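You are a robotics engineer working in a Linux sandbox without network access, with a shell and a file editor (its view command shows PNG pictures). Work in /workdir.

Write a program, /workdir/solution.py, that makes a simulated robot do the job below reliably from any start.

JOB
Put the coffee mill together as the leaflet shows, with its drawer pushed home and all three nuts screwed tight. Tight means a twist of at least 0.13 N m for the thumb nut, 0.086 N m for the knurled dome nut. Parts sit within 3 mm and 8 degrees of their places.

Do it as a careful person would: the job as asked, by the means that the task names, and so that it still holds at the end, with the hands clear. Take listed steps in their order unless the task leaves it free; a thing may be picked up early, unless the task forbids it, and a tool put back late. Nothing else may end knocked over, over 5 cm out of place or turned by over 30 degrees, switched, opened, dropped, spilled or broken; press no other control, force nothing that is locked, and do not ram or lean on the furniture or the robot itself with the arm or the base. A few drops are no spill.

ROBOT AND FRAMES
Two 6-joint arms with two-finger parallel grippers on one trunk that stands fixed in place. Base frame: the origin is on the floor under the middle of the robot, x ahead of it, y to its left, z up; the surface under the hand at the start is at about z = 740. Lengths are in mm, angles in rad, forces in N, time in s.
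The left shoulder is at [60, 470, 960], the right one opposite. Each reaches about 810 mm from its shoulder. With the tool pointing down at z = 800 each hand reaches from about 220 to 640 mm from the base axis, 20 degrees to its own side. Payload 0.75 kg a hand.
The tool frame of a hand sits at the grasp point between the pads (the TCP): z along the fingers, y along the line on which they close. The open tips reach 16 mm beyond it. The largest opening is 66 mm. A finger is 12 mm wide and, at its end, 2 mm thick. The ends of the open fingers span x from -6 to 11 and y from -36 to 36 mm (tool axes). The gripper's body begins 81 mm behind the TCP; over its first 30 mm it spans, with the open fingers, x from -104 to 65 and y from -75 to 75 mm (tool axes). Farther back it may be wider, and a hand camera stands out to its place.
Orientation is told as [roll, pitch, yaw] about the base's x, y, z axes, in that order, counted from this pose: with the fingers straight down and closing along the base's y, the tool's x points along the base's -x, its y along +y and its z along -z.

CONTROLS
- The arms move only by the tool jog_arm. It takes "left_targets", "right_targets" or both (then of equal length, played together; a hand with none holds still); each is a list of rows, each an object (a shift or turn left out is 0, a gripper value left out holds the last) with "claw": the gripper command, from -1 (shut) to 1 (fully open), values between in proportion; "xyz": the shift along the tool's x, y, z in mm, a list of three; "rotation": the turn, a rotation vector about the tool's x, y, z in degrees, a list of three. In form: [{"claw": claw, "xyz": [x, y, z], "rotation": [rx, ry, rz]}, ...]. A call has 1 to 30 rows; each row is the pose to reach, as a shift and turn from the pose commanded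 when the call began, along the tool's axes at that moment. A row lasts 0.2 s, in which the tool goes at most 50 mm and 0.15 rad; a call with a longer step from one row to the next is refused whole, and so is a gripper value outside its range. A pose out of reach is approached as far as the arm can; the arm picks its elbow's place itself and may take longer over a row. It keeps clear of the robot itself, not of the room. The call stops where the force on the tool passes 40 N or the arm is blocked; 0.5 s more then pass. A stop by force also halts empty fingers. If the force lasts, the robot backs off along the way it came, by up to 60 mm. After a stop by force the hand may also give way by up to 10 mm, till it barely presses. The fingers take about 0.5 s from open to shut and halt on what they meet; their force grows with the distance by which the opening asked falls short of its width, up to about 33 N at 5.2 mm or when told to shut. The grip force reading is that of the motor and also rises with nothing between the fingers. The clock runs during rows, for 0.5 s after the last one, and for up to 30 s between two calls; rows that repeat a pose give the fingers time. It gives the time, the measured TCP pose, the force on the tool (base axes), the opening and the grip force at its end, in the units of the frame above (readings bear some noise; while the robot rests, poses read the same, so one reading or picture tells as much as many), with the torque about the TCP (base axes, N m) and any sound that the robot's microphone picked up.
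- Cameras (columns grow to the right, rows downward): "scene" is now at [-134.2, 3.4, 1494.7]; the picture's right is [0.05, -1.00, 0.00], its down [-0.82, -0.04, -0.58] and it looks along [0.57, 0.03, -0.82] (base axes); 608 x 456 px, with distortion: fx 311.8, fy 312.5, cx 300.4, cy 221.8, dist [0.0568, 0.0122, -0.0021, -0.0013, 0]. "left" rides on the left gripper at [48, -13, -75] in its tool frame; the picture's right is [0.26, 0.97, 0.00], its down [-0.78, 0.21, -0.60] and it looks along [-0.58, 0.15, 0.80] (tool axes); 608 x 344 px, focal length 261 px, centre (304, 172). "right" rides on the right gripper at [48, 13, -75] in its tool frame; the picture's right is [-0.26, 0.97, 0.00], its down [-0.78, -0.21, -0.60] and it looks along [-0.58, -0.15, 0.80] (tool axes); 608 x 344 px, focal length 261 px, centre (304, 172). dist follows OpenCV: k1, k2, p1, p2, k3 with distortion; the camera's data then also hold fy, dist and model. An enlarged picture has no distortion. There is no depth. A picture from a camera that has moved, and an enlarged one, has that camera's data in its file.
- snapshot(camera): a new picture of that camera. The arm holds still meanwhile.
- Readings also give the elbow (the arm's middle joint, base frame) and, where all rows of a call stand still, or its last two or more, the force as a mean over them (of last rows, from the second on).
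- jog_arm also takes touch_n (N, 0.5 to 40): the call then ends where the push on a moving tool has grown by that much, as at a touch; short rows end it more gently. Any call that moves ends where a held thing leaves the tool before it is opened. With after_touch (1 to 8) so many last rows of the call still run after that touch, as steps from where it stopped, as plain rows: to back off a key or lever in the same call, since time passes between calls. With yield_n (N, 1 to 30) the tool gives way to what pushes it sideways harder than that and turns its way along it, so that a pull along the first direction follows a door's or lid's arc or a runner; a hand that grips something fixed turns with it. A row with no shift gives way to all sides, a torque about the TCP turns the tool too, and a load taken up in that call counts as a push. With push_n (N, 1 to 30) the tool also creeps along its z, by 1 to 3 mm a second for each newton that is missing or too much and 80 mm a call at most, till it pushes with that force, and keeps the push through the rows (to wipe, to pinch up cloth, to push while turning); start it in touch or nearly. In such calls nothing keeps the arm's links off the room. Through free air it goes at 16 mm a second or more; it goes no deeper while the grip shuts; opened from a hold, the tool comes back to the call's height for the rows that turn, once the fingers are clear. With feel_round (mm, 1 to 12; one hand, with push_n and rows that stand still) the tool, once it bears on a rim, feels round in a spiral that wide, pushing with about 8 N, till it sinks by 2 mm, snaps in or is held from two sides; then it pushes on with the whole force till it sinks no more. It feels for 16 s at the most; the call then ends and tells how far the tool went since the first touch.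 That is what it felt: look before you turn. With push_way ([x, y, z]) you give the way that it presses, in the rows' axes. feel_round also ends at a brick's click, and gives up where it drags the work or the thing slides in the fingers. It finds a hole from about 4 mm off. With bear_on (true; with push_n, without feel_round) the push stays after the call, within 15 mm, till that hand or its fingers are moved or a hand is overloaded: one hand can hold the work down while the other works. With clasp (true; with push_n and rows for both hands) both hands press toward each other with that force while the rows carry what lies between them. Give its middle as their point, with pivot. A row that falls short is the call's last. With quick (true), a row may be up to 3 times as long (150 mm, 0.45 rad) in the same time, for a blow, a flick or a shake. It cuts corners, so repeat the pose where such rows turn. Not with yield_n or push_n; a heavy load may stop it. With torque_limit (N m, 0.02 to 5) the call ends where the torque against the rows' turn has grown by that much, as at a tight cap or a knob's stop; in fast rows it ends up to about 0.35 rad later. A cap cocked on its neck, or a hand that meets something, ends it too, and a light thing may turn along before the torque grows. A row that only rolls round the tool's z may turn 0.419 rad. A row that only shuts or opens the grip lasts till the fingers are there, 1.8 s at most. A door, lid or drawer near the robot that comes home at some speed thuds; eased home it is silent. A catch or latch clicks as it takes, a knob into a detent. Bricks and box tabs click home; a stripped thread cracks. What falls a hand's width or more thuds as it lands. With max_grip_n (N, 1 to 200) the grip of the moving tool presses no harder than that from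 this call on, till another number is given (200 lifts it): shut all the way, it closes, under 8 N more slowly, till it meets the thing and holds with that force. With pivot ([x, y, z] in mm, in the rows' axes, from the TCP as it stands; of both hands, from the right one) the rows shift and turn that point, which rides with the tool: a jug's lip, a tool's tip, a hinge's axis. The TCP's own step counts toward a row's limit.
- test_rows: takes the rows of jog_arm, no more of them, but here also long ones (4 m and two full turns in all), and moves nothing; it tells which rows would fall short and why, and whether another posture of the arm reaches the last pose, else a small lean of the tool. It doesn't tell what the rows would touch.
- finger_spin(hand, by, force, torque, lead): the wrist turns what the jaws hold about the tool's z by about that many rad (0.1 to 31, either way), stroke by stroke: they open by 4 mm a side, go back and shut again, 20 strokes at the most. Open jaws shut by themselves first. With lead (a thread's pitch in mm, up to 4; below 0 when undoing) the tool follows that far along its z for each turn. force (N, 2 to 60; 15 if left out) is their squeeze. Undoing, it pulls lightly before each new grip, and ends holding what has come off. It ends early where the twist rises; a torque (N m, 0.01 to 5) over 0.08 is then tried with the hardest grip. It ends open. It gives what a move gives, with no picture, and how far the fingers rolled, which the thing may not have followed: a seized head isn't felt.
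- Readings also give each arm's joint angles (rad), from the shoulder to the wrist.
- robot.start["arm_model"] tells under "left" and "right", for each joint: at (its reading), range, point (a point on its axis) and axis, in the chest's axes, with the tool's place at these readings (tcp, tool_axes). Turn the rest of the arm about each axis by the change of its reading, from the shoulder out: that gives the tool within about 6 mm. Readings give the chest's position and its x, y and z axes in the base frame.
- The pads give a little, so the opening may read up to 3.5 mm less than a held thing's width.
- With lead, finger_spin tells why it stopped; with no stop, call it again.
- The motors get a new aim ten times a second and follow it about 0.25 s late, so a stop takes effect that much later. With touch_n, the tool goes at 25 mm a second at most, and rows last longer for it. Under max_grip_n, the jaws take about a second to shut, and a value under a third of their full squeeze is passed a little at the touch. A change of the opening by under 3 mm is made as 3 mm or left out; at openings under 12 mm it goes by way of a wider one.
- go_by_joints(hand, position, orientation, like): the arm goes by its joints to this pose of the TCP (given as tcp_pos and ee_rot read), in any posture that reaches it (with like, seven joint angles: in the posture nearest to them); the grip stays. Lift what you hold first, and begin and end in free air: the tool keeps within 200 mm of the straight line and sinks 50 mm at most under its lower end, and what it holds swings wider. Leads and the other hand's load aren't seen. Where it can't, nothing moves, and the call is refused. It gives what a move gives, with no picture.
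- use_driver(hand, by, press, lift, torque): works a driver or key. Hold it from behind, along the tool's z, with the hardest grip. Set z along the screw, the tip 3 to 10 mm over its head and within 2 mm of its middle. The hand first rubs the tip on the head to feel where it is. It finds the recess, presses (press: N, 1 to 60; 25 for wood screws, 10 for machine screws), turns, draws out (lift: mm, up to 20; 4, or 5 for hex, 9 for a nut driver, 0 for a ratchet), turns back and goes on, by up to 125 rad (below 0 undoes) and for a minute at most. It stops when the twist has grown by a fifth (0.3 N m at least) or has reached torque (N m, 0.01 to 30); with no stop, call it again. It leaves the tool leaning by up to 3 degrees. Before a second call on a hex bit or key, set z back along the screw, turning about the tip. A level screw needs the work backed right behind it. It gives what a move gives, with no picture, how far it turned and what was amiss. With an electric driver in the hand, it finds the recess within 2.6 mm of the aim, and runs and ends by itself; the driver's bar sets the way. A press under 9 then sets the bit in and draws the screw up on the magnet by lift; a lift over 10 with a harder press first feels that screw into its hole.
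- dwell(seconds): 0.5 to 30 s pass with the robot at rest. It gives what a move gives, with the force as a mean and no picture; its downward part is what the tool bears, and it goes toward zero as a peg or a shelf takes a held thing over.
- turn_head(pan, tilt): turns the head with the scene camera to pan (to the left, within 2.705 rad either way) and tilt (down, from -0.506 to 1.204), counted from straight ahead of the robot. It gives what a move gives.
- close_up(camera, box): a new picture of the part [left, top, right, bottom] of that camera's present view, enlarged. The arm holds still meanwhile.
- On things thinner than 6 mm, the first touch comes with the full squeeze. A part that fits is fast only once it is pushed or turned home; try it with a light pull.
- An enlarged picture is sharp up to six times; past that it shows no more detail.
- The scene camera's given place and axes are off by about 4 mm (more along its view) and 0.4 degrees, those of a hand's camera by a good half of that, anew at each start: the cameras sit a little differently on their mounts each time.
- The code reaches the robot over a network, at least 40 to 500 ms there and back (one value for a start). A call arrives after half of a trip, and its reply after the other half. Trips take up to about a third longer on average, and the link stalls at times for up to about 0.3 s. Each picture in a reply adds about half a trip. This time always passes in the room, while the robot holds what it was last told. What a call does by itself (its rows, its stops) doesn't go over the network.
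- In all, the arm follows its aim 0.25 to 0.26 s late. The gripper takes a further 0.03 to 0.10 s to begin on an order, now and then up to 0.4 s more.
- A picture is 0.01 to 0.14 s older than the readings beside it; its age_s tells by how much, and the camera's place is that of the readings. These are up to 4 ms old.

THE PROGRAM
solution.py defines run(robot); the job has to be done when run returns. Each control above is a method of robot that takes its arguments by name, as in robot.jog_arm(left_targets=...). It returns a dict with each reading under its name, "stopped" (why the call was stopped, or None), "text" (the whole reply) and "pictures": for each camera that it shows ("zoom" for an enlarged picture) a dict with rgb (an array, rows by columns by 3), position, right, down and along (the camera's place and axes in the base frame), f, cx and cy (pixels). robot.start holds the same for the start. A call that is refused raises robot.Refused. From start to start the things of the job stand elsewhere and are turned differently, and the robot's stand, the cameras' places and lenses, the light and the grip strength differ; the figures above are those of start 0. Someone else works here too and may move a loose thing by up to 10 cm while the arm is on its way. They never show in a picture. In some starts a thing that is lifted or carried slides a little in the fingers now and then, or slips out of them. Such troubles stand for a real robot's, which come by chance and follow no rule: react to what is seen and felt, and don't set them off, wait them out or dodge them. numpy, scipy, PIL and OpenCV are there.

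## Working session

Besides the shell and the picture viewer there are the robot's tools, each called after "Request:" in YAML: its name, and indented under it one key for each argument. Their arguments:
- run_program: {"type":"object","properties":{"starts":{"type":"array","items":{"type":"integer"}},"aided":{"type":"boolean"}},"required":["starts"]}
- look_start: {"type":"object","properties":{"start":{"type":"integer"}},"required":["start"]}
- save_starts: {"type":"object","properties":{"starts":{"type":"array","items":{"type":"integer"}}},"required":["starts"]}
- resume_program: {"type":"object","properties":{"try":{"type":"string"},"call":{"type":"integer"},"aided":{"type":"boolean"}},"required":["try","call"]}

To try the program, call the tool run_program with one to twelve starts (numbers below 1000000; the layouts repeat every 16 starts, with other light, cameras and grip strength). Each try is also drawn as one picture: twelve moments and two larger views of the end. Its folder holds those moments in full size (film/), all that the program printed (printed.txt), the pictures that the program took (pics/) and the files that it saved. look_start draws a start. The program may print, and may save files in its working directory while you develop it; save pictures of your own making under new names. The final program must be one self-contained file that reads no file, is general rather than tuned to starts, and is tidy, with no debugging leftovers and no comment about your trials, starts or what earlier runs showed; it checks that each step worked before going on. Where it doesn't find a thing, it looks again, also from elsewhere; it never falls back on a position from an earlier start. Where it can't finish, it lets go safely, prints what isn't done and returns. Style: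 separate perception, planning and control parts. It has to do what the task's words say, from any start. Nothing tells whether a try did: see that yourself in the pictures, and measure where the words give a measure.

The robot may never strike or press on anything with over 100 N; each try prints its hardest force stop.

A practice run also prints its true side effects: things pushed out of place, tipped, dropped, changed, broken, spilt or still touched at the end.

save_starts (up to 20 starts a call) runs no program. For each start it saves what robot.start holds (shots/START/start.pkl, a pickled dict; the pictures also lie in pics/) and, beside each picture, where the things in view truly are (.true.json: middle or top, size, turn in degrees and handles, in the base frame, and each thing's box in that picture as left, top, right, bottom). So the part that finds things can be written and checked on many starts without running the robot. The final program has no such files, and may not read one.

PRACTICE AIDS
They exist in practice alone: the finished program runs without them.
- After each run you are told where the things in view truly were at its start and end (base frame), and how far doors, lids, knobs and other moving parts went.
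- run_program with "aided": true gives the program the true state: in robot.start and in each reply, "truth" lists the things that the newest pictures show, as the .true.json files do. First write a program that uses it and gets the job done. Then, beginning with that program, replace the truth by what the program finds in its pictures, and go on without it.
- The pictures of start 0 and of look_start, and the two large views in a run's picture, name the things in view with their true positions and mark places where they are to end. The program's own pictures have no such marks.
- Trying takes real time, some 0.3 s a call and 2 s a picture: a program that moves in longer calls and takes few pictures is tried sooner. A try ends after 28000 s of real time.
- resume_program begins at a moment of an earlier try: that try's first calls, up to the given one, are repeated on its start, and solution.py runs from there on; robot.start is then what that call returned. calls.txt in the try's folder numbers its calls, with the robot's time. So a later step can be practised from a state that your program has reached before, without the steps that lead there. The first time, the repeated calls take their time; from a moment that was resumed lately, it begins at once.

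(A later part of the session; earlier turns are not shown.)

```bash
cd /workdir && cat src/h_job.py
```

```text
# =============================================================================
# Control: both hands at the bench.
# =============================================================================

BOX_DOUBT = doubt([8.0, 8.0, 0.3], [0.05, 0.05, 3.0])


class Job:
    """The hands with what is known of the bench, and the sightings that tie them together."""

    def __init__(self, robot):
        self.link = Link(robot)
        self.hands = {name: Hand(self.link, name) for name in ("left", "right")}
        self.arms = {name: hand.arm for name, hand in self.hands.items()}
        self.bench, self.failures = Bench(self.link), 0

    def holder(self, name):
        """The hand that holds a part of a kind, if one does."""
        return next((hand for hand in self.hands.values() if hand.load and hand.load.kind.name == name), None)

    def park(self, hand):
        goal = shift(300.0, 470.0 * np.sign(hand.arm.shoulder[1]), 1080.0) @ TOOL_DOWN
        if length(gap(hand.pose, goal)[:3]) > 30:
            hand.travel_to(goal, self.bench.room(), opening=None if hand.load else FULL_OPENING)

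    def make_way(self, hand):
        for other in self.hands.values():
            if other is not hand:
                self.park(other)

    def park_both(self):
        self.make_way(None)

    def look_round(self):
        self.park_both()
        self.bench.photograph()
        self.bench.survey([hand.load for hand in self.hands.values() if hand.load])

    def sight_box(self, hand, reach, spread=BOX_DOUBT, view=None, screens=(), without=None):
        """Measures where the box is, and with that how the hand stands."""
        box = self.bench.box
        view = view or hand.look()
        shape = [(BOX, HERE), *(part.body for part in self.bench.fitted if part is not without)]
        fit = hand.locate(view, shape, level(box.pose), spread, reach, screens)
        if fit.score < 0.35:
            raise Trouble("the box is not where it was")
        box.pose = fit.pose
        return view

    def sight_part(self, hand, thing, reach, spread):
        view = hand.look(apply(thing.pose, thing.kind.mesh.corners), reach + 4.0)
        fit = hand.locate(view, thing.kind.shape, thing.pose, spread, reach, self.bench.bodies(thing), thing.kind.least)
        if fit.score < thing.kind.least:
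            raise Trouble(f"the {thing.kind.name} is not where it was")
        thing.pose = thing.kind.unrolled(fit.pose)

    def look_at(self, spot, screens=()):
        """Brings a hand's camera over a spot, and gives that hand."""
        name, pose = plan_viewpoint(self.arms, spot, 210.0, self.bench.room(), screens)
        self.make_way(self.hands[name])
        self.hands[name].travel_to(pose, self.bench.room(), opening=FULL_OPENING)
        return self.hands[name]

    def sight_loose(self, hand, kind, pose, eye):
        """Looks closely at a part that seems, from an eye, to lie at a pose. Gives how well it fits, and the part."""
        guesses = list_guesses(kind, pose, eye)
        view = hand.look([apply(guess, kind.mesh.corners) for guess in guesses], 18.0)
        fit = fit_guesses(view, kind, guesses, self.bench.bodies())
        thing = Thing(kind, kind.unrolled(fit.pose))
        self.bench.set_down(thing, view.eye)
        print("  CLOSE", round(fit.score, 2), fit.count, np.round(apply(fit.pose, kind.mesh.middle)), np.round(thing.middle), round(tilt_of(fit.pose)))  #dev
        return fit.score, thing

    def search(self, kind):
        """Looks for a loose part with the hands' cameras, from one place after another, until it is clearly seen.
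        A find that the head's camera has made too counts for more."""
        bench, guess = self.bench, self.bench.nearest(kind.name)
        bench.loose = [thing for thing in bench.loose if thing is not guess]
        finds, clear = [(kind.least + 0.05, None)], kind.least + 0.17
        if guess:
            score, thing = self.sight_loose(self.look_at(guess.middle, bench.bodies()), kind, guess.pose, bench.head[:3, 3])
            finds.append((score + 0.12 * (score > kind.least), thing))
        for spot in plan_search(bench, guess):
            if max(score for score, _ in finds) > clear:
                break
            hand = self.look_at(spot, bench.bodies())
            view = hand.look(spot + rectangle(SCAN, SCAN, 0.0))
            fit = bench.scan(view, kind, spot)
            print("  SCAN", hand.name, np.round(spot), round(fit.score, 2), np.round(apply(fit.pose, kind.mesh.middle)), round(tilt_of(fit.pose)))  #dev
            if fit.score > 0.2:
                finds.append(self.sight_loose(hand, kind, fit.pose, view.eye))
        _, thing = max(finds, key=lambda find: find[0])
        if thing is None:
            raise Trouble(f"no {kind.name} is in sight")
        bench.loose.append(thing)

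    def sight_work(self, hand, reach=4.0, margin=None):
        """Measures, in one picture, how the part sits in the hand and where the box is."""
        view = hand.look() if margin is None else hand.look(apply(hand.carried, hand.load.kind.mesh.corners), margin)
        hand.locate_load(view, self.bench.bodies() if reach < 10 else ())
        self.sight_box(hand, reach, view=view, screens=[(hand.load.kind.mesh, hand.carried)])

    def sight_crank(self):
        """Finds with the head's camera which way the crank points, in degrees from the box's x."""
        bench, crank = self.bench, self.bench.part("crank")
        view = bench.camera.close_up(bench.head, apply(bench.box.pose, [*circle(95.0, CRANK_Z + 36), *circle(100.0, 0.0)]))
        rest = [(BOX, HERE), *(part.body for part in bench.fitted if part is not crank)]
        box = fit_near([view], rest, bench.box.pose, doubt([3, 3, 3], 0.3), 8.0).pose
        guesses = [box @ upright(0.0, 0.0, CRANK_Z, yaw_of(crank.pose) + angle) for angle in range(-40, 41, 4)]
        fit = fit_best(view, crank.kind.shape, guesses, doubt(1.0, [1.0, 1.0, 3.0]), 2.5, [(mesh, box @ pose) for mesh, pose in rest])
        if fit.score < 0.25:
            raise Trouble("the crank is not in sight")
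        crank.pose = upright(0.0, 0.0, CRANK_Z, yaw_of(inverse(box) @ fit.pose))
        print("  crank at %.1f (base %.1f) %.2f" % (yaw_of(crank.pose), yaw_of(fit.pose), fit.score))  #dev
        return yaw_of(crank.pose)

    def sight_fitted(self, hand, part, spread, margin=None, hitches=()):
        """Fits a part where it should sit in the mill, else in some poses in which it may have stuck. All are in the box's frame."""
        bench, mesh = self.bench, part.kind.mesh
        view = hand.look() if margin is None else hand.look(apply(bench.box.pose @ part.pose, mesh.corners), margin)
        self.sight_box(hand, 6.0, view=view, screens=[(mesh, bench.box.pose @ part.pose)], without=part)
        box = bench.box.pose
        others = [(BOX, box), *((other.kind.mesh, box @ other.pose) for other in bench.fitted if other is not part)]
        fit = fit_near([view], part.kind.shape, box @ part.pose, spread, 5.0, others, (0.0,))
        if fit.score < 0.5 and hitches:
            other = fit_best(view, part.kind.shape, [box @ pose for pose in hitches], spread, 4.0, others)
            fit = other if other.score > fit.score + 0.08 else fit
        fit.pose = inverse(box) @ fit.pose
        return fit


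def pick(job, hand, thing, grip):
    """Takes a loose part and lifts it clear."""
    bench, kind = job.bench, thing.kind
    job.make_way(hand)
    hand.travel_to(backed(thing.pose @ grip.pose, STAND_OFF), bench.room(), opening=FULL_OPENING)
    job.sight_part(hand, thing, 20.0, thing.stance.doubt([5, 5, 2], 4.0, 6.0))
    hand.line(backed(thing.pose @ grip.pose, 24.0))
    job.sight_part(hand, thing, 4.0, thing.stance.doubt(1.5, 2.0, 3.0))
    tool = thing.pose @ grip.pose
    hand.settle(backed(tool, 24.0), (grip.opening - grip.width) / 5, way=tool[:3, 2], tries=3)
    hand.line(backed(tool, 12.0), 6.0, opening=grip.opening)
    hand.line(tool, 5.0)
    hand.settle(tool, 0.7)
    held = inverse(hand.pose) @ thing.pose
    opening = hand.grip(0.0)
    print("  opening", opening, g6(tool, hand.pose), hand.reading("grip_force"))  #dev
    if not grip.holds(opening):
        hand.release(grip.opening)
        raise Trouble(f"the {kind.name} is not between the fingers")
    hand.load, hand.hold = Thing(kind, shift(0.0, -apply(held, grip.point)[1], 0.0) @ held), grip
    bench.loose.remove(thing)
    hand.line(raised(hand.pose, max(25.0, 10.0 + bench.room().depth_of(thing.body))), 6.0)
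    hand.locate_load(hand.look(apply(hand.carried, kind.mesh.corners), 12.0))
    print("  held", g6(inverse(grip.pose), hand.load.pose), hand.opening)  #dev


def put_down(job, hand, rests, onward=0.0):
    """Puts what a hand holds on the table, in the best of some poses."""
    bench, kind = job.bench, hand.load.kind
    cost, number = plan_place(hand.arm, hand.load.pose, rests, bench.room(), hand.opening + 14.0, onward)
    print("PUT", kind.name, np.round(rests[number][:3, 3]), round(yaw_of(rests[number])), round(tilt_of(rests[number])), cost)  #dev
    if cost == np.inf:
        raise Trouble(f"there is no room to put the {kind.name} down")
    job.make_way(hand)
    hand.travel_to(hand.tool_for(raised(rests[number], 25.0)), bench.room())
    hand.locate_load(hand.look(apply(hand.carried, kind.mesh.corners), 12.0))
    hand.line(hand.tool_for(raised(rests[number], 6.0)), 6.0)
    hand.line(hand.tool_for(raised(rests[number], -4.0)), 2.0)
    print("  put", g6(rests[number], hand.carried), hand.reading("wrist_force"))  #dev
    bench.loose.append(Thing(kind, shift(gap(rests[number], hand.carried)[:3] * [1, 1, 0]) @ rests[number]))
    hand.release(hand.opening + 14.0)


def take(job, name, goals):
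    """The hand that holds a part of a kind, and the number of the goal that it can bring it to.
    Where no grip suits both ends of the way, or a hold has failed twice, the part is put down in between and taken anew."""
    bench, arms, kind = job.bench, job.arms, KINDS[name]
    if not job.holder(name) and (job.failures or not bench.nearest(name)):
        job.search(kind)
    if job.holder(name) and job.failures == 2:
        put_down(job, job.holder(name), *plan_rests(arms, kind, goals, bench.room()))
    for bearable in (14.0, 20.0, 30.0, 60.0):
        hand = job.holder(name)
        if hand is None:
            thing = bench.nearest(name)
            room = bench.room(thing)
            choice = plan_pick(arms, thing, GRIPS[name], goals, room)
            if choice[0] > bearable:
                rests, onward = plan_rests(arms, kind, goals, room)
                detour = plan_pick(arms, thing, GRIPS[name] + SPARE_GRIPS.get(name, []), rests, room, onward)
                choice = min(choice, detour, key=lambda one: one[0])
            if choice[1] is None:
                raise Trouble(f"no hand can take the {name}")
            hand = job.hands[choice[1]]
            print("PICK", name, hand.name, round(tilt_of(thing.pose @ choice[2].pose @ TOOL_DOWN)), round(choice[0], 1))  #dev
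            pick(job, hand, thing, choice[2])
        cost, number = plan_place(hand.arm, hand.load.pose, goals, bench.room(), hand.opening)
        if cost < bearable and hand.hold in GRIPS[name]:
            return hand, number
        put_down(job, hand, *plan_rests(arms, kind, goals, bench.room()))
    raise Trouble(f"the {name} cannot be brought to its place")


DITHERS = [ORIGIN, ORIGIN, *circle(1.2, 0, 3), *circle(2.2, 0, 5)]
HEX_DITHERS = (0, 20, -20, 10, -10, 30, 0, 20, -20, 30)
DRAWER_DITHERS = ((0.0, 0.0), (0.0, 0.0), (0.0, 1.5), (1.2, 0.5), (-1.2, 0.5), (0.0, -1.2))
BLOCKED_N = 6.5


class Insertion:
    """A part in a hand on its way into its place."""

    def __init__(self, job, hand, step, place):
        self.job, self.hand, self.step, self.place, self.load = job, hand, step, place, hand.load

    def aim(self, distance, off=HERE):
        """The tool's pose that holds the part so far short of its place."""
        return self.hand.tool_for(self.job.bench.box.pose @ self.step.short_of(self.place @ off, distance))

    def standing(self, off=HERE):
        """How far the part is beside its way, and how far short of its place."""
        return self.step.miss(self.place @ off, inverse(self.job.bench.box.pose) @ self.hand.carried)

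    def come(self, off=HERE):
        """Brings the part before its way in. The hopper would hide the box there, so that is first sighted from aside."""
        job, hand, start = self.job, self.hand, self.aim(self.step.above, off)
        job.make_way(hand)
        if self.step.name == "hopper":
            across = unit(start[:3, 1] * [1, 1, 0]) * 80.0
            aside = min(shift(across) @ start, shift(-across) @ start, key=lambda pose: strain(hand.arm, pose))
            hand.travel_to(aside, job.bench.room())
            job.sight_work(hand, 15.0)
            hand.line(self.aim(self.step.above, off))
            job.sight_work(hand, 6.0)
        else:
            hand.travel_to(start, job.bench.room())
            job.sight_work(hand, 15.0)

    def feed(self, distance, off=HERE):
        """Moves the part a little, and tells how it then stands."""
        hand = self.hand
        hand.nudge(self.aim(distance, off), apply(hand.load.pose, self.step.point), self.job.bench.box.pose[:3, :3] @ self.step.way)
        print("  feed %.1f" % distance, np.round(self.standing(off), 1), hand.reading("wrist_force"))  #dev
        return self.standing(off)

    def line_up(self, gate, off):
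        """Brings the part straight before a gate."""
        if not gate + 4.0 < self.standing()[1] < gate + 14.0:
            self.hand.line(self.aim(gate + 10.0, off), 6.0)
        self.feed(min(self.standing()[1], gate + 8.0), off)
        self.job.sight_work(self.hand, margin=22.0)
        beside, short = self.standing(off)
        for _ in range(8):
            if beside < 0.8 and short < gate + 4.0:
                break
            beside, short = self.feed(max(short - 2.5, gate + 2.5) if short > gate + 2.5 else max(short, gate + 0.7), off)

    def enter(self, gate):
        """Passes a gate. Where the part bears on the rim, it is lifted and tried a little aside."""
        on_hex = self.step.name == "crank" and gate == self.step.gates[-1]
        for dither, angle in zip(DITHERS, HEX_DITHERS):
            off = turn(Z, angle) if on_hex else shift(dither)
            self.line_up(gate, off)
            (beside, short), pushes, rim = self.standing(off), 0, -np.inf
            for _ in range(9):
                beside, short = self.feed(short if pushes or (beside > 1.4 and short > gate - 1) else short - 2.5, off)
                if short < gate - 2.5:
                    self.place = self.place @ off if on_hex else self.place
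                    return
                if self.hand.reading("wrist_force")[2] > BLOCKED_N:
                    pushes, rim = pushes + 1, short
                elif short < rim - 1.2:
                    pushes, rim = 0, -np.inf
                if pushes == 2 or (pushes and beside < 0.6):
                    break
            print("  BLOCKED", self.step.name, gate)  #dev
        raise Trouble(f"the {self.step.name} does not go in")

    def go_home(self):
        """Passes the gates and lowers the part until it bears."""
        for _ in range(3):
            for gate in self.step.gates:
                if self.standing()[1] > gate - 2.5:
                    self.enter(gate)
            self.hand.line(self.aim(-1.0), 4.0)
            for _ in range(3):
                if self.standing()[1] < 1.5 or self.hand.reading("wrist_force")[2] > BLOCKED_N:
                    break
                self.feed(-1.0)
            self.job.sight_work(self.hand, margin=22.0)
            print("  seen", np.round(self.standing(), 1), self.hand.reading("wrist_force"))  #dev
            if self.standing()[1] < 2.8:
                return
        raise Trouble(f"the {self.step.name} does not go home")

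    def slide_in(self):
        """Brings the drawer into its opening and half way home. Where it meets the wall, it is tried a little aside."""
        for aside, up in DRAWER_DITHERS:
            for distance, height in ((105.0, 5.0), (100.0, 4.0), (96.5, 2.5), (93.5, 1.0), (91.5, 0.3), (88.5, 0.3), (84.5, 0.3)):
                self.feed(distance, shift(aside, 0.0, height + up))
                if distance == 100.0:
                    self.job.sight_work(self.hand)
            self.hand.line(self.aim(79.0, shift(Z * 0.5)), 3.0)
            self.job.sight_work(self.hand, 9.0)
            if self.standing()[1] < 84.0:
                self.hand.line(self.aim(48.0, shift(Z)), 5.0)
                self.job.sight_work(self.hand, 9.0)
                return
            print("  BLOCKED drawer", self.standing())  #dev
            self.hand.line(self.aim(102.0, shift(Z * 2.0)), 5.0)
        raise Trouble("the drawer does not go in")

    def carry_out(self, action):
        """Does an action with the part, and takes the hand clear if that goes wrong. A part that slips out may fall into its place."""
        try:
            action()
        except Trouble:
            if self.hand.load:
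                self.hand.line(self.aim(self.step.above), 6.0)
            else:
                self.let_go()
            raise

    def let_go(self):
        """Opens the hand and draws it back. From now on the part counts as fitted."""
        hand, kind = self.hand, self.load.kind
        held = inverse(self.job.bench.box.pose) @ hand.pose @ self.load.pose
        place = self.place @ turn(Z, yaw_of(inverse(self.place) @ held) if kind.name in ("spindle", "crank") else 0.0)
        if kind.name == "drawer":
            place = self.step.short_of(place, self.step.miss(place, held)[1])
        self.job.bench.fitted.append(Thing(kind, place @ CRANK_DROOP if kind.name == "crank" else place))
        hand.release(hand.hold.width + 14.0)


class Screwing:
    """A hand that turns a nut down its thread, stroke by stroke."""

    def __init__(self, job, nut, thread):
        self.job, self.nut, self.thread = job, nut, thread
        self.seat = np.r_[nut.pose[:2, 3], thread.seat]
        name, self.stance = plan_strokes({name: job.arms[name] for name in thread.hands}, job.bench.box.pose, self.seat, thread)
        self.hand, self.width, self.idle = job.hands[name], GRIPS[nut.kind.name][0].width, []

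    def tool(self, angle):
        return self.job.bench.box.pose @ self.stance @ turn(Z, angle, PIVOT)

    def come(self):
        """Brings the open fingers round the nut."""
        job, hand = self.job, self.hand
        hand.travel_to(backed(self.tool(0.0), 50.0), job.bench.room(), opening=FULL_OPENING)
        job.sight_box(hand, 15.0)
        hand.line(backed(self.tool(0.0), 20.0))
        job.sight_box(hand, 5.0)
        hand.line(backed(self.tool(0.0), 12.0), 6.0, opening=self.width + 16.0)
        hand.line(self.tool(0.0), 5.0)
        hand.settle(self.tool(0.0), 0.9, PIVOT)
        hand.grip(self.width + 7.0)

    def height(self):
        """Looks how far the nut stands over its seat, and sets the hand round it anew."""
        hand = self.hand
        hand.roll(self.tool(0.0), PIVOT, quick=True)
        hand.grip(self.width + 16.0)
        fit = self.job.sight_fitted(hand, self.nut, doubt([0.5, 0.5, 3.0], 0.7), 30.0)
        if fit.score < 0.25:
            raise Trouble(f"the {self.nut.kind.name} is not on its thread")
        self.nut.pose = shift(*self.seat[:2], fit.pose[2, 3])
        print("  off", g6(self.tool(0.0), hand.pose))  #dev
        hand.settle(self.tool(0.0), 1.5, PIVOT)
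        hand.grip(self.width + 7.0)
        print("  height %.1f" % (fit.pose[2, 3] - self.seat[2]), np.round(self.idle[-6:], 2))  #dev
        return fit.pose[2, 3] - self.seat[2]

    def take_hold(self, angle):
        for _ in range(3):
            self.hand.roll(self.tool(angle), PIVOT, quick=True)
            if length(self.hand.miss(self.tool(angle), PIVOT)[:3]) > 3.0:
                print("  crept", g6(self.tool(angle), self.hand.pose))  #dev
                self.hand.settle(self.tool(angle), 1.8, PIVOT, tries=3)
            if -4.0 < self.hand.grip(0.0) - self.width < 2.0:
                return
            print("  MISSED", self.hand.opening, g6(self.tool(angle), self.hand.pose))  #dev
            self.hand.grip(self.width + 7.0)
            self.height()
        raise Trouble(f"the {self.nut.kind.name} is not between the fingers")

    def stroke(self):
        """Turns the nut on by a quarter, and tells whether it went freely."""
        self.take_hold(-STROKE)
        free = self.hand.roll(self.tool(STROKE), PIVOT, torque_limit=0.1)["stopped"] is None
        self.idle += [self.hand.twist] if free else []
        self.hand.grip(self.width + 7.0)
        return free

    def tighten(self):
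        """Turns the nut on in small steps up to the wanted twist, and gives the twist that it bore."""
        friction, twists, borne = np.median(self.idle or [0.1]), [], 0.0
        self.take_hold(-26.0)
        for angle in np.arange(-20.0, 31.0, 5.0):
            self.hand.roll(self.tool(angle), PIVOT)
            twists.append(self.hand.twist - friction)
            borne = max(borne, sum(twists[-3:]) / 3)
            if borne >= self.thread.wanted or self.hand.opening < self.width - 4.0:
                break
        print("  twists", np.round(twists, 2), round(friction, 3), self.hand.opening)  #dev
        self.hand.grip(self.width + 7.0)
        return borne

    def screw_down(self):
        """Runs the nut down, and tightens it when it bears on its seat."""
        for _ in range(12):
            free = all(self.stroke() for _ in range(7))
            if self.height() < 3.0 and not free:
                twists = [self.tighten()]
                while len(twists) < 4 and 0.05 < twists[-1] < self.thread.wanted:
                    twists.append(self.tighten())
                if max(twists) >= self.thread.least + 0.04:
                    return
        raise Trouble(f"the {self.nut.kind.name} does not come tight")

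    def turn_spindle(self, angle):
        """Turns the tight nut, and with it the spindle and the crank, by up to a stroke to the left."""
        half = np.clip(angle / 2, -STROKE, STROKE)
        self.take_hold(half)
        self.hand.roll(self.tool(-half), PIVOT, rows_each=2)
        self.hand.grip(self.width + 7.0)
        return 2 * half

    def leave(self):
        self.hand.roll(self.tool(0.0), PIVOT, quick=True)
        self.hand.grip(self.width + 16.0)
        self.hand.line(backed(self.hand.pose, 50.0))
```

```bash
cd /workdir && cat src/i_steps.py; cat dev/full.py; cat dev/lib.py
```

```text
# =============================================================================
# Control: the steps of the job.
# =============================================================================


def get_bearings(job):
    """Measures the cameras' and joints' errors, and finds the parts and the front of the box."""
    bench = job.bench
    for hand in job.hands.values():
        hand.find_mount()
    job.look_round()
    surveyed, places, views = bench.box.pose, [], []
    for hand in job.hands.values():
        bench.box.pose = level(surveyed)
        hand.travel_to(plan_viewpoint({hand.name: hand.arm}, apply(bench.box.pose, Z * 50), 190.0, bench.room())[1], bench.room())
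        view = job.sight_box(hand, 45.0, doubt([12.0, 12.0, 0.3], [0.05, 0.05, 0.7]))
        places.append(bench.box.pose)
        views.append((view, bench.box.pose))
        job.park(hand)
    bench.box.pose = surveyed
    bench.aim_head(between(*places, 0.5))
    bench.box.pose = level(between(*places, 0.5))
    bench.survey()
    views.append((bench.plan, bench.box.pose))
    if sum(opening_shows(view, box) - opening_shows(view, box @ turn(Z, 180)) for view, box in views) < 0:
        bench.box.pose = bench.box.pose @ turn(Z, 180)


def empty_hands(job):
    for hand in job.hands.values():
        if hand.load:
            put_down(job, hand, list_rests(hand.load.kind, job.bench.room()))


def move_box(job, within=12.0):
    """Slides the empty box to where both hands reach it, with its opening to the left."""
    bench = job.bench
    for leeway in np.linspace(within, 30.0, 6):
        box = level(bench.box.pose)
        way = plan_box_way(box, Room(bench.bodies(bench.box) + bench.boards))
        miss = gap(box, way[-1])
        if length(miss[:2]) < leeway and abs(np.degrees(miss[5])) < leeway / 2:
            return
        empty_hands(job)
        name, grip, stroke = plan_box_stroke(job.arms, way, bench.room(bench.box))
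        if name is None:
            raise Trouble("no hand can take the box")
        hand = job.hands[name]
        job.make_way(hand)
        hand.travel_to(backed(box @ grip.pose, STAND_OFF), bench.room(), opening=grip.opening)
        job.sight_box(hand, 20.0)
        hand.line(backed(bench.box.pose @ grip.pose, 20.0))
        job.sight_box(hand, 6.0)
        hand.settle(backed(bench.box.pose @ grip.pose, 18.0), 1.0)
        hand.line(bench.box.pose @ grip.pose, 6.0)
        hand.settle(bench.box.pose @ grip.pose, 1.5)
        hand.grip(0.0)
        held = inverse(level(bench.box.pose)) @ hand.pose
        path = [hand.joints_for(pose @ held) for pose in stroke[1:]]
        for part in np.array_split(path, 1 + len(path) // 20):
            if hand.play(part)["stopped"]:
                break
        bench.box.pose = level(hand.pose @ inverse(held))
        hand.grip(grip.opening)
        hand.line(backed(hand.pose, 45.0))
        job.sight_box(hand, 15.0)
    raise Trouble("the box does not come to its place")


def fit_drawer(job, step):
    """Slides the drawer half way in. One that has slipped out on that way is looked for anew."""
    bench, place = job.bench, step.places[0]
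    bench.fitted.clear()
    move_box(job, 30.0)
    hand, _ = take(job, "drawer", [bench.box.pose @ step.short_of(place, 46.0)])
    insertion = Insertion(job, hand, step, place)
    insertion.come(shift(Z * 6.0))
    insertion.carry_out(insertion.slide_in)
    print("  drawer", g6(place, inverse(bench.box.pose) @ hand.carried), hand.reading("wrist_force"))  #dev
    insertion.let_go()


def push_drawer(job, step):
    """Pushes the drawer with a fingertip on either side of its knob, until it is seen to be home."""
    bench, hand, place = job.bench, job.hands["left"], step.places[0]
    drawer = bench.part("drawer")

    def before(pose, distance, height=0.0):
        return raised(bench.box.pose @ step.short_of(pose, distance) @ DRAWER_PUSH.pose, height)

    job.make_way(hand)
    hand.travel_to(before(drawer.pose, 45.0, 15.0), bench.room(), opening=FULL_OPENING)
    job.sight_box(hand, 15.0, without=drawer, screens=[(DRAWER, bench.box.pose @ drawer.pose)])
    for enough, beyond in ((1.0, 3.5), (1.5, 5.5), (2.0, 7.5), (2.5, None)):
        fit = job.sight_fitted(hand, drawer, doubt([0.5, 3, 0.5], 0.5), hitches=step.hitches(place))
        print("  CHECK drawer", g6(place, fit.pose), round(fit.score, 2))  #dev
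        if fit.score < 0.3:
            raise Trouble("the drawer is not in sight")
        short = step.miss(place, fit.pose)[1]
        drawer.pose = place if short < enough else step.short_of(place, short)
        if short < enough:
            return
        if beyond:
            hand.line(before(drawer.pose, 20.0), opening=DRAWER_PUSH.opening)
            hand.settle(before(drawer.pose, 16.0), 1.5)
            hand.line(before(place, 8.0), 6.0)
            hand.line(before(place, -beyond), 2.0)
            hand.line(before(place, 45.0, 15.0), opening=FULL_OPENING)
            drawer.pose = place
    raise Trouble("the drawer does not go home")


def lower_part(job, step):
    """Takes a part and lowers it into its place, and gives the hand that did it."""
    bench, places = job.bench, plan_places(step, job.bench)
    hand, number = take(job, step.name, [bench.box.pose @ place for place in places])
    insertion = Insertion(job, hand, step, places[number])
    insertion.come()
    insertion.carry_out(insertion.go_home)
    insertion.let_go()
    return hand


def fit_part(job, step):
    """Sees to it that a part sits in its place. One that is seen to hang on its way there is taken out again."""
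    bench = job.bench
    play = 2.5 if step.thread else 4.0
    for _ in range(3):
        if len(bench.fitted) > STEPS.index(step):
            hand, margin, least = job.look_at(apply(bench.box.pose, bench.fitted[-1].middle)), 50.0, 0.4
            job.sight_box(hand, 20.0, without=bench.fitted[-1])
        else:
            hand, margin, least = lower_part(job, step), None, 0.25
        part = bench.fitted[-1]
        fit = job.sight_fitted(hand, part, doubt([2.0, 2.0, 1.5], 2.0), margin, step.hitches(part.pose))
        print("  CHECK", step.name, g6(part.pose, fit.pose), round(fit.score, 2))  #dev
        beside, short = step.miss(part.pose, fit.pose)
        if fit.score >= least and beside < play and short < 6.5 and np.degrees(length(gap(part.pose, fit.pose)[3:])) < 8.0:
            return
        bench.fitted.remove(part)
        if fit.score < least:
            raise Trouble(f"the {step.name} is not seen in its place")
        bench.loose.append(Thing(part.kind, bench.box.pose @ fit.pose))
    raise Trouble(f"the {step.name} does not stay in its place")


def screw_thumb_nut(job, step):
    if job.failures:
        fit_part(job, step)
    screwing = Screwing(job, job.bench.part(step.name), step.thread)
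    job.make_way(screwing.hand)
    screwing.come()
    try:
        screwing.screw_down()
    finally:
        screwing.leave()


def screw_dome_nut(job, step):
    """The spindle turns freely, so the left hand stands in the crank's way meanwhile."""
    bench, left = job.bench, job.hands["left"]
    if job.failures:
        fit_part(job, step)
    left.travel_to(raised(backed(plan_block(bench.box.pose), 80.0), 30.0), bench.room(), opening=FULL_OPENING)
    job.sight_box(left, 30.0)
    left.line(backed(plan_block(bench.box.pose), 50.0))
    job.sight_box(left, 8.0)
    left.grip(0.0)
    left.line(plan_block(bench.box.pose), 8.0)
    left.settle(plan_block(bench.box.pose), 2.5)
    screwing = Screwing(job, bench.part(step.name), step.thread)
    try:
        screwing.come()
        bench.part("crank").pose = upright(0.0, 0.0, CRANK_Z, BLOCK_HEADING + 14.0 - yaw_of(bench.box.pose))
        screwing.screw_down()
    finally:
        screwing.leave()
        left.line(backed(shift(left.pose[:3, 1] * -8.0) @ left.pose, 70.0))
        job.park(left)


def point_crank(job, step):
    """Turns the crank to the side that the leaflet shows."""
    crank, screwing = job.bench.part("crank"), Screwing(job, job.bench.part(step.name), step.thread)
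    angle = -job.sight_crank()
    screwing.come()
    try:
        for _ in range(6):
            crank.pose = turn(Z, screwing.turn_spindle(angle)) @ crank.pose
            angle = -job.sight_crank()
            if abs(angle) < 2.0:
                return
    finally:
        screwing.leave()
    if abs(angle) > 6.0:
        raise Trouble("the crank does not stay where it is turned")
exec(open('/workdir/dev/lib.py').read()); exec(open('/workdir/dev/x.py').read()); quiet()
_locate=Hand.locate
def locate(self,view,shape,expected,own_doubt,reach,screens=(),least=0.35):
    global fit_near
    inner=fit_near
    def spy(views,shape,expected,cov,reach,screens,rolls,scales):
        d=dict(view=pack(view),vs=list(view.screens),shape=shape,expected=expected,cov=cov,reach=reach,screens=screens,rolls=rolls,scales=scales)
        f=inner(views,shape,expected,cov,reach,screens,rolls,scales)
        if reach>12 and self.load:
            os.makedirs('dump',exist_ok=True); d.update(pose=f.pose,score=f.score,load=self.load.kind.name)
            d['vs']=[(None,p) for m,p in d['vs']]; d['opening']=self.opening
            with open('dump/%03d.pkl'%LOG['n'],'wb') as fh: _P(fh).dump(d)
        return f
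    fit_near=spy
    try: return _locate(self,view,shape,expected,own_doubt,reach,screens,least)
    finally: fit_near=inner
Hand.locate=locate
import json, glob, pickle, sys, time, os
from PIL import Image
for _f in sorted(glob.glob('/workdir/src/*.py')): exec(compile(open(_f).read(),_f,'exec'))
np.set_printoptions(precision=2,suppress=True,linewidth=200)
def load(path):
    path=path[:-4] if path.endswith('.png') else path
    d=json.load(open(path+'.json')); d['rgb']=np.array(Image.open(path+'.png').convert('RGB')); return View(d)
def draw(view,bodies,screens=(),scale=1,gamma=0.7,spacing=3,img=None,col=(0,255,0)):
    if img is None:
        img=(255*(view.rgb/255.)**gamma).astype(np.uint8); img=cv2.resize(img,None,fx=scale,fy=scale,interpolation=cv2.INTER_CUBIC)
    if bodies:
        o=Outline(view,bodies,screens,spacing=spacing,most=3000)
        for p in o.pixels:
            x,y=np.round((p+.5)*scale-.5).astype(int); img[y:y+(2 if scale>1.6 else 1),x:x+(2 if scale>1.6 else 1)]=col
    return img
def sheet(imgs,out,cols=2):
    h=max(i.shape[0] for i in imgs); w=max(i.shape[1] for i in imgs)
    W=np.zeros((h*((len(imgs)+cols-1)//cols),w*cols,3),np.uint8)
    for k,i in enumerate(imgs): W[(k//cols)*h:(k//cols)*h+i.shape[0],(k%cols)*w:(k%cols)*w+i.shape[1]]=i
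    Image.fromarray(W).save(out)
def g6(a,b): return gap(a,b)*np.r_[1,1,1,57.3,57.3,57.3]
def true_pose(t,mesh):
    """pose from a truth item (tilt direction unknown)"""
    T=upright(*t['centre'],t['yaw']); return T@shift(-mesh.middle)
def pack(v): return dict(rgb=v.rgb,f=v.focal,cx=v.centre[0]+.5,cy=v.centre[1]+.5,right=v.pose[:3,0],down=v.pose[:3,1],along=v.pose[:3,2],position=v.pose[:3,3])
_fit_near=fit_near; LOG={'n':0,'link':None,'on':True}
def fit_near(views,shape,expected,cov,reach,screens=(),*a,**k):
    f=_fit_near(views,shape,expected,cov,reach,screens,*a,**k)
    if LOG['on'] and sys._getframe(1).f_code.co_name!='fit_best' and sys._getframe(2).f_code.co_name!='fit_best':
        LOG['n']+=1; nm=[k.name for k in KINDS.values() if k.mesh is shape[0][0]]; nm=nm[0] if nm else 'other'
        print('  [%d] %s %.2f n%d'%(LOG['n'],nm,f.score,f.count),np.round(g6(expected,f.pose),1))
        os.makedirs('fits',exist_ok=True)
        im=draw(views[0],[(m,expected@p) for m,p in shape],screens,col=(255,0,255),spacing=9)
        Image.fromarray(draw(views[0],[(m,f.pose@p) for m,p in shape],screens,img=im,spacing=4)).save('fits/%03d.png'%LOG['n'])
    return f
_call=Link.call
def _counted(self,name,**k):
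    self.count=getattr(self,'count',0)+1
    r=_call(self,name,**k)
    if r.get('truth'): self.truth=r['truth']
    if r.get('stopped'): print('  STOP',self.count,name,r['stopped'])
    for line in r['text'].split('\n'):
        if 'sound' in line or 'heard' in line: print('  SOUND',self.count,line)
    return r
Link.call=_counted
def truth(job,*names):
    T=job.link.call('snapshot',camera='scene').get('truth',[])
    for t in T:
        if any(n in t['name'] for n in names): print('  TRUE',t['name'],t['centre'],t['yaw'],t.get('tilt'),{k:v for k,v in t.items() if k not in('name','centre','yaw','tilt','size','box','foot_top_z')})
    return T
class _P(pickle.Pickler):
    def persistent_id(s,o):
        if isinstance(o,Link): return 'link'
        for n,v in globals().items():
            if o is v and isinstance(v,(Mesh,type)): return 'g:'+n
        if isinstance(o,Kind): return 'k:'+o.name
        if isinstance(o,Mesh):
            for n,v in BOARDS.items():
                if o is v: return 'b:'+n
def save(job,tag):
    if job.bench: views,job.bench.views,job.bench.plan=job.bench.views,[],None
    with open(tag+'.pkl','wb') as f: _P(f).dump((job.link.count,job))
    job.bench.views=views
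    print('== SAVED',tag,'call',job.link.count)
def restore(robot,path):
    link=Link(robot)
    class U(pickle.Unpickler):
        def persistent_load(s,p): return link if p=='link' else {'g':globals(),'k':KINDS,'b':BOARDS}[p[0]][p[2:]]
    link.count,job=U(open(path,'rb')).load(); job.failures=0
    return job
def on_trouble(job):
    T=job.link.call('snapshot',camera='scene').get('truth',[])
    print('  TROUBLE call',job.link.count,'; '.join('%s %s y%s t%s'%(t['name'].split()[-2 if 'nut' in t['name'] else -1],[int(v) for v in t['centre']],t.get('yaw'),t.get('tilt')) for t in T if 'board' not in t['name']))
    if job.bench: save(job,'trouble%d'%job.link.count)
def on_done(job,name):
    print('DONE',name,'t=%d'%job.link.readings['time_s']); save(job,'t%02d'%[t[0] for t in TASKS].index(name))
import builtins
def quiet():
    global print
    def print(*a,**k):
        s=' '.join(str(x) for x in a)
        with open('log.txt','a') as f: f.write(s+'\n')
        if s.startswith(('Could not','Not done','The coffee')): builtins.print(s)
```

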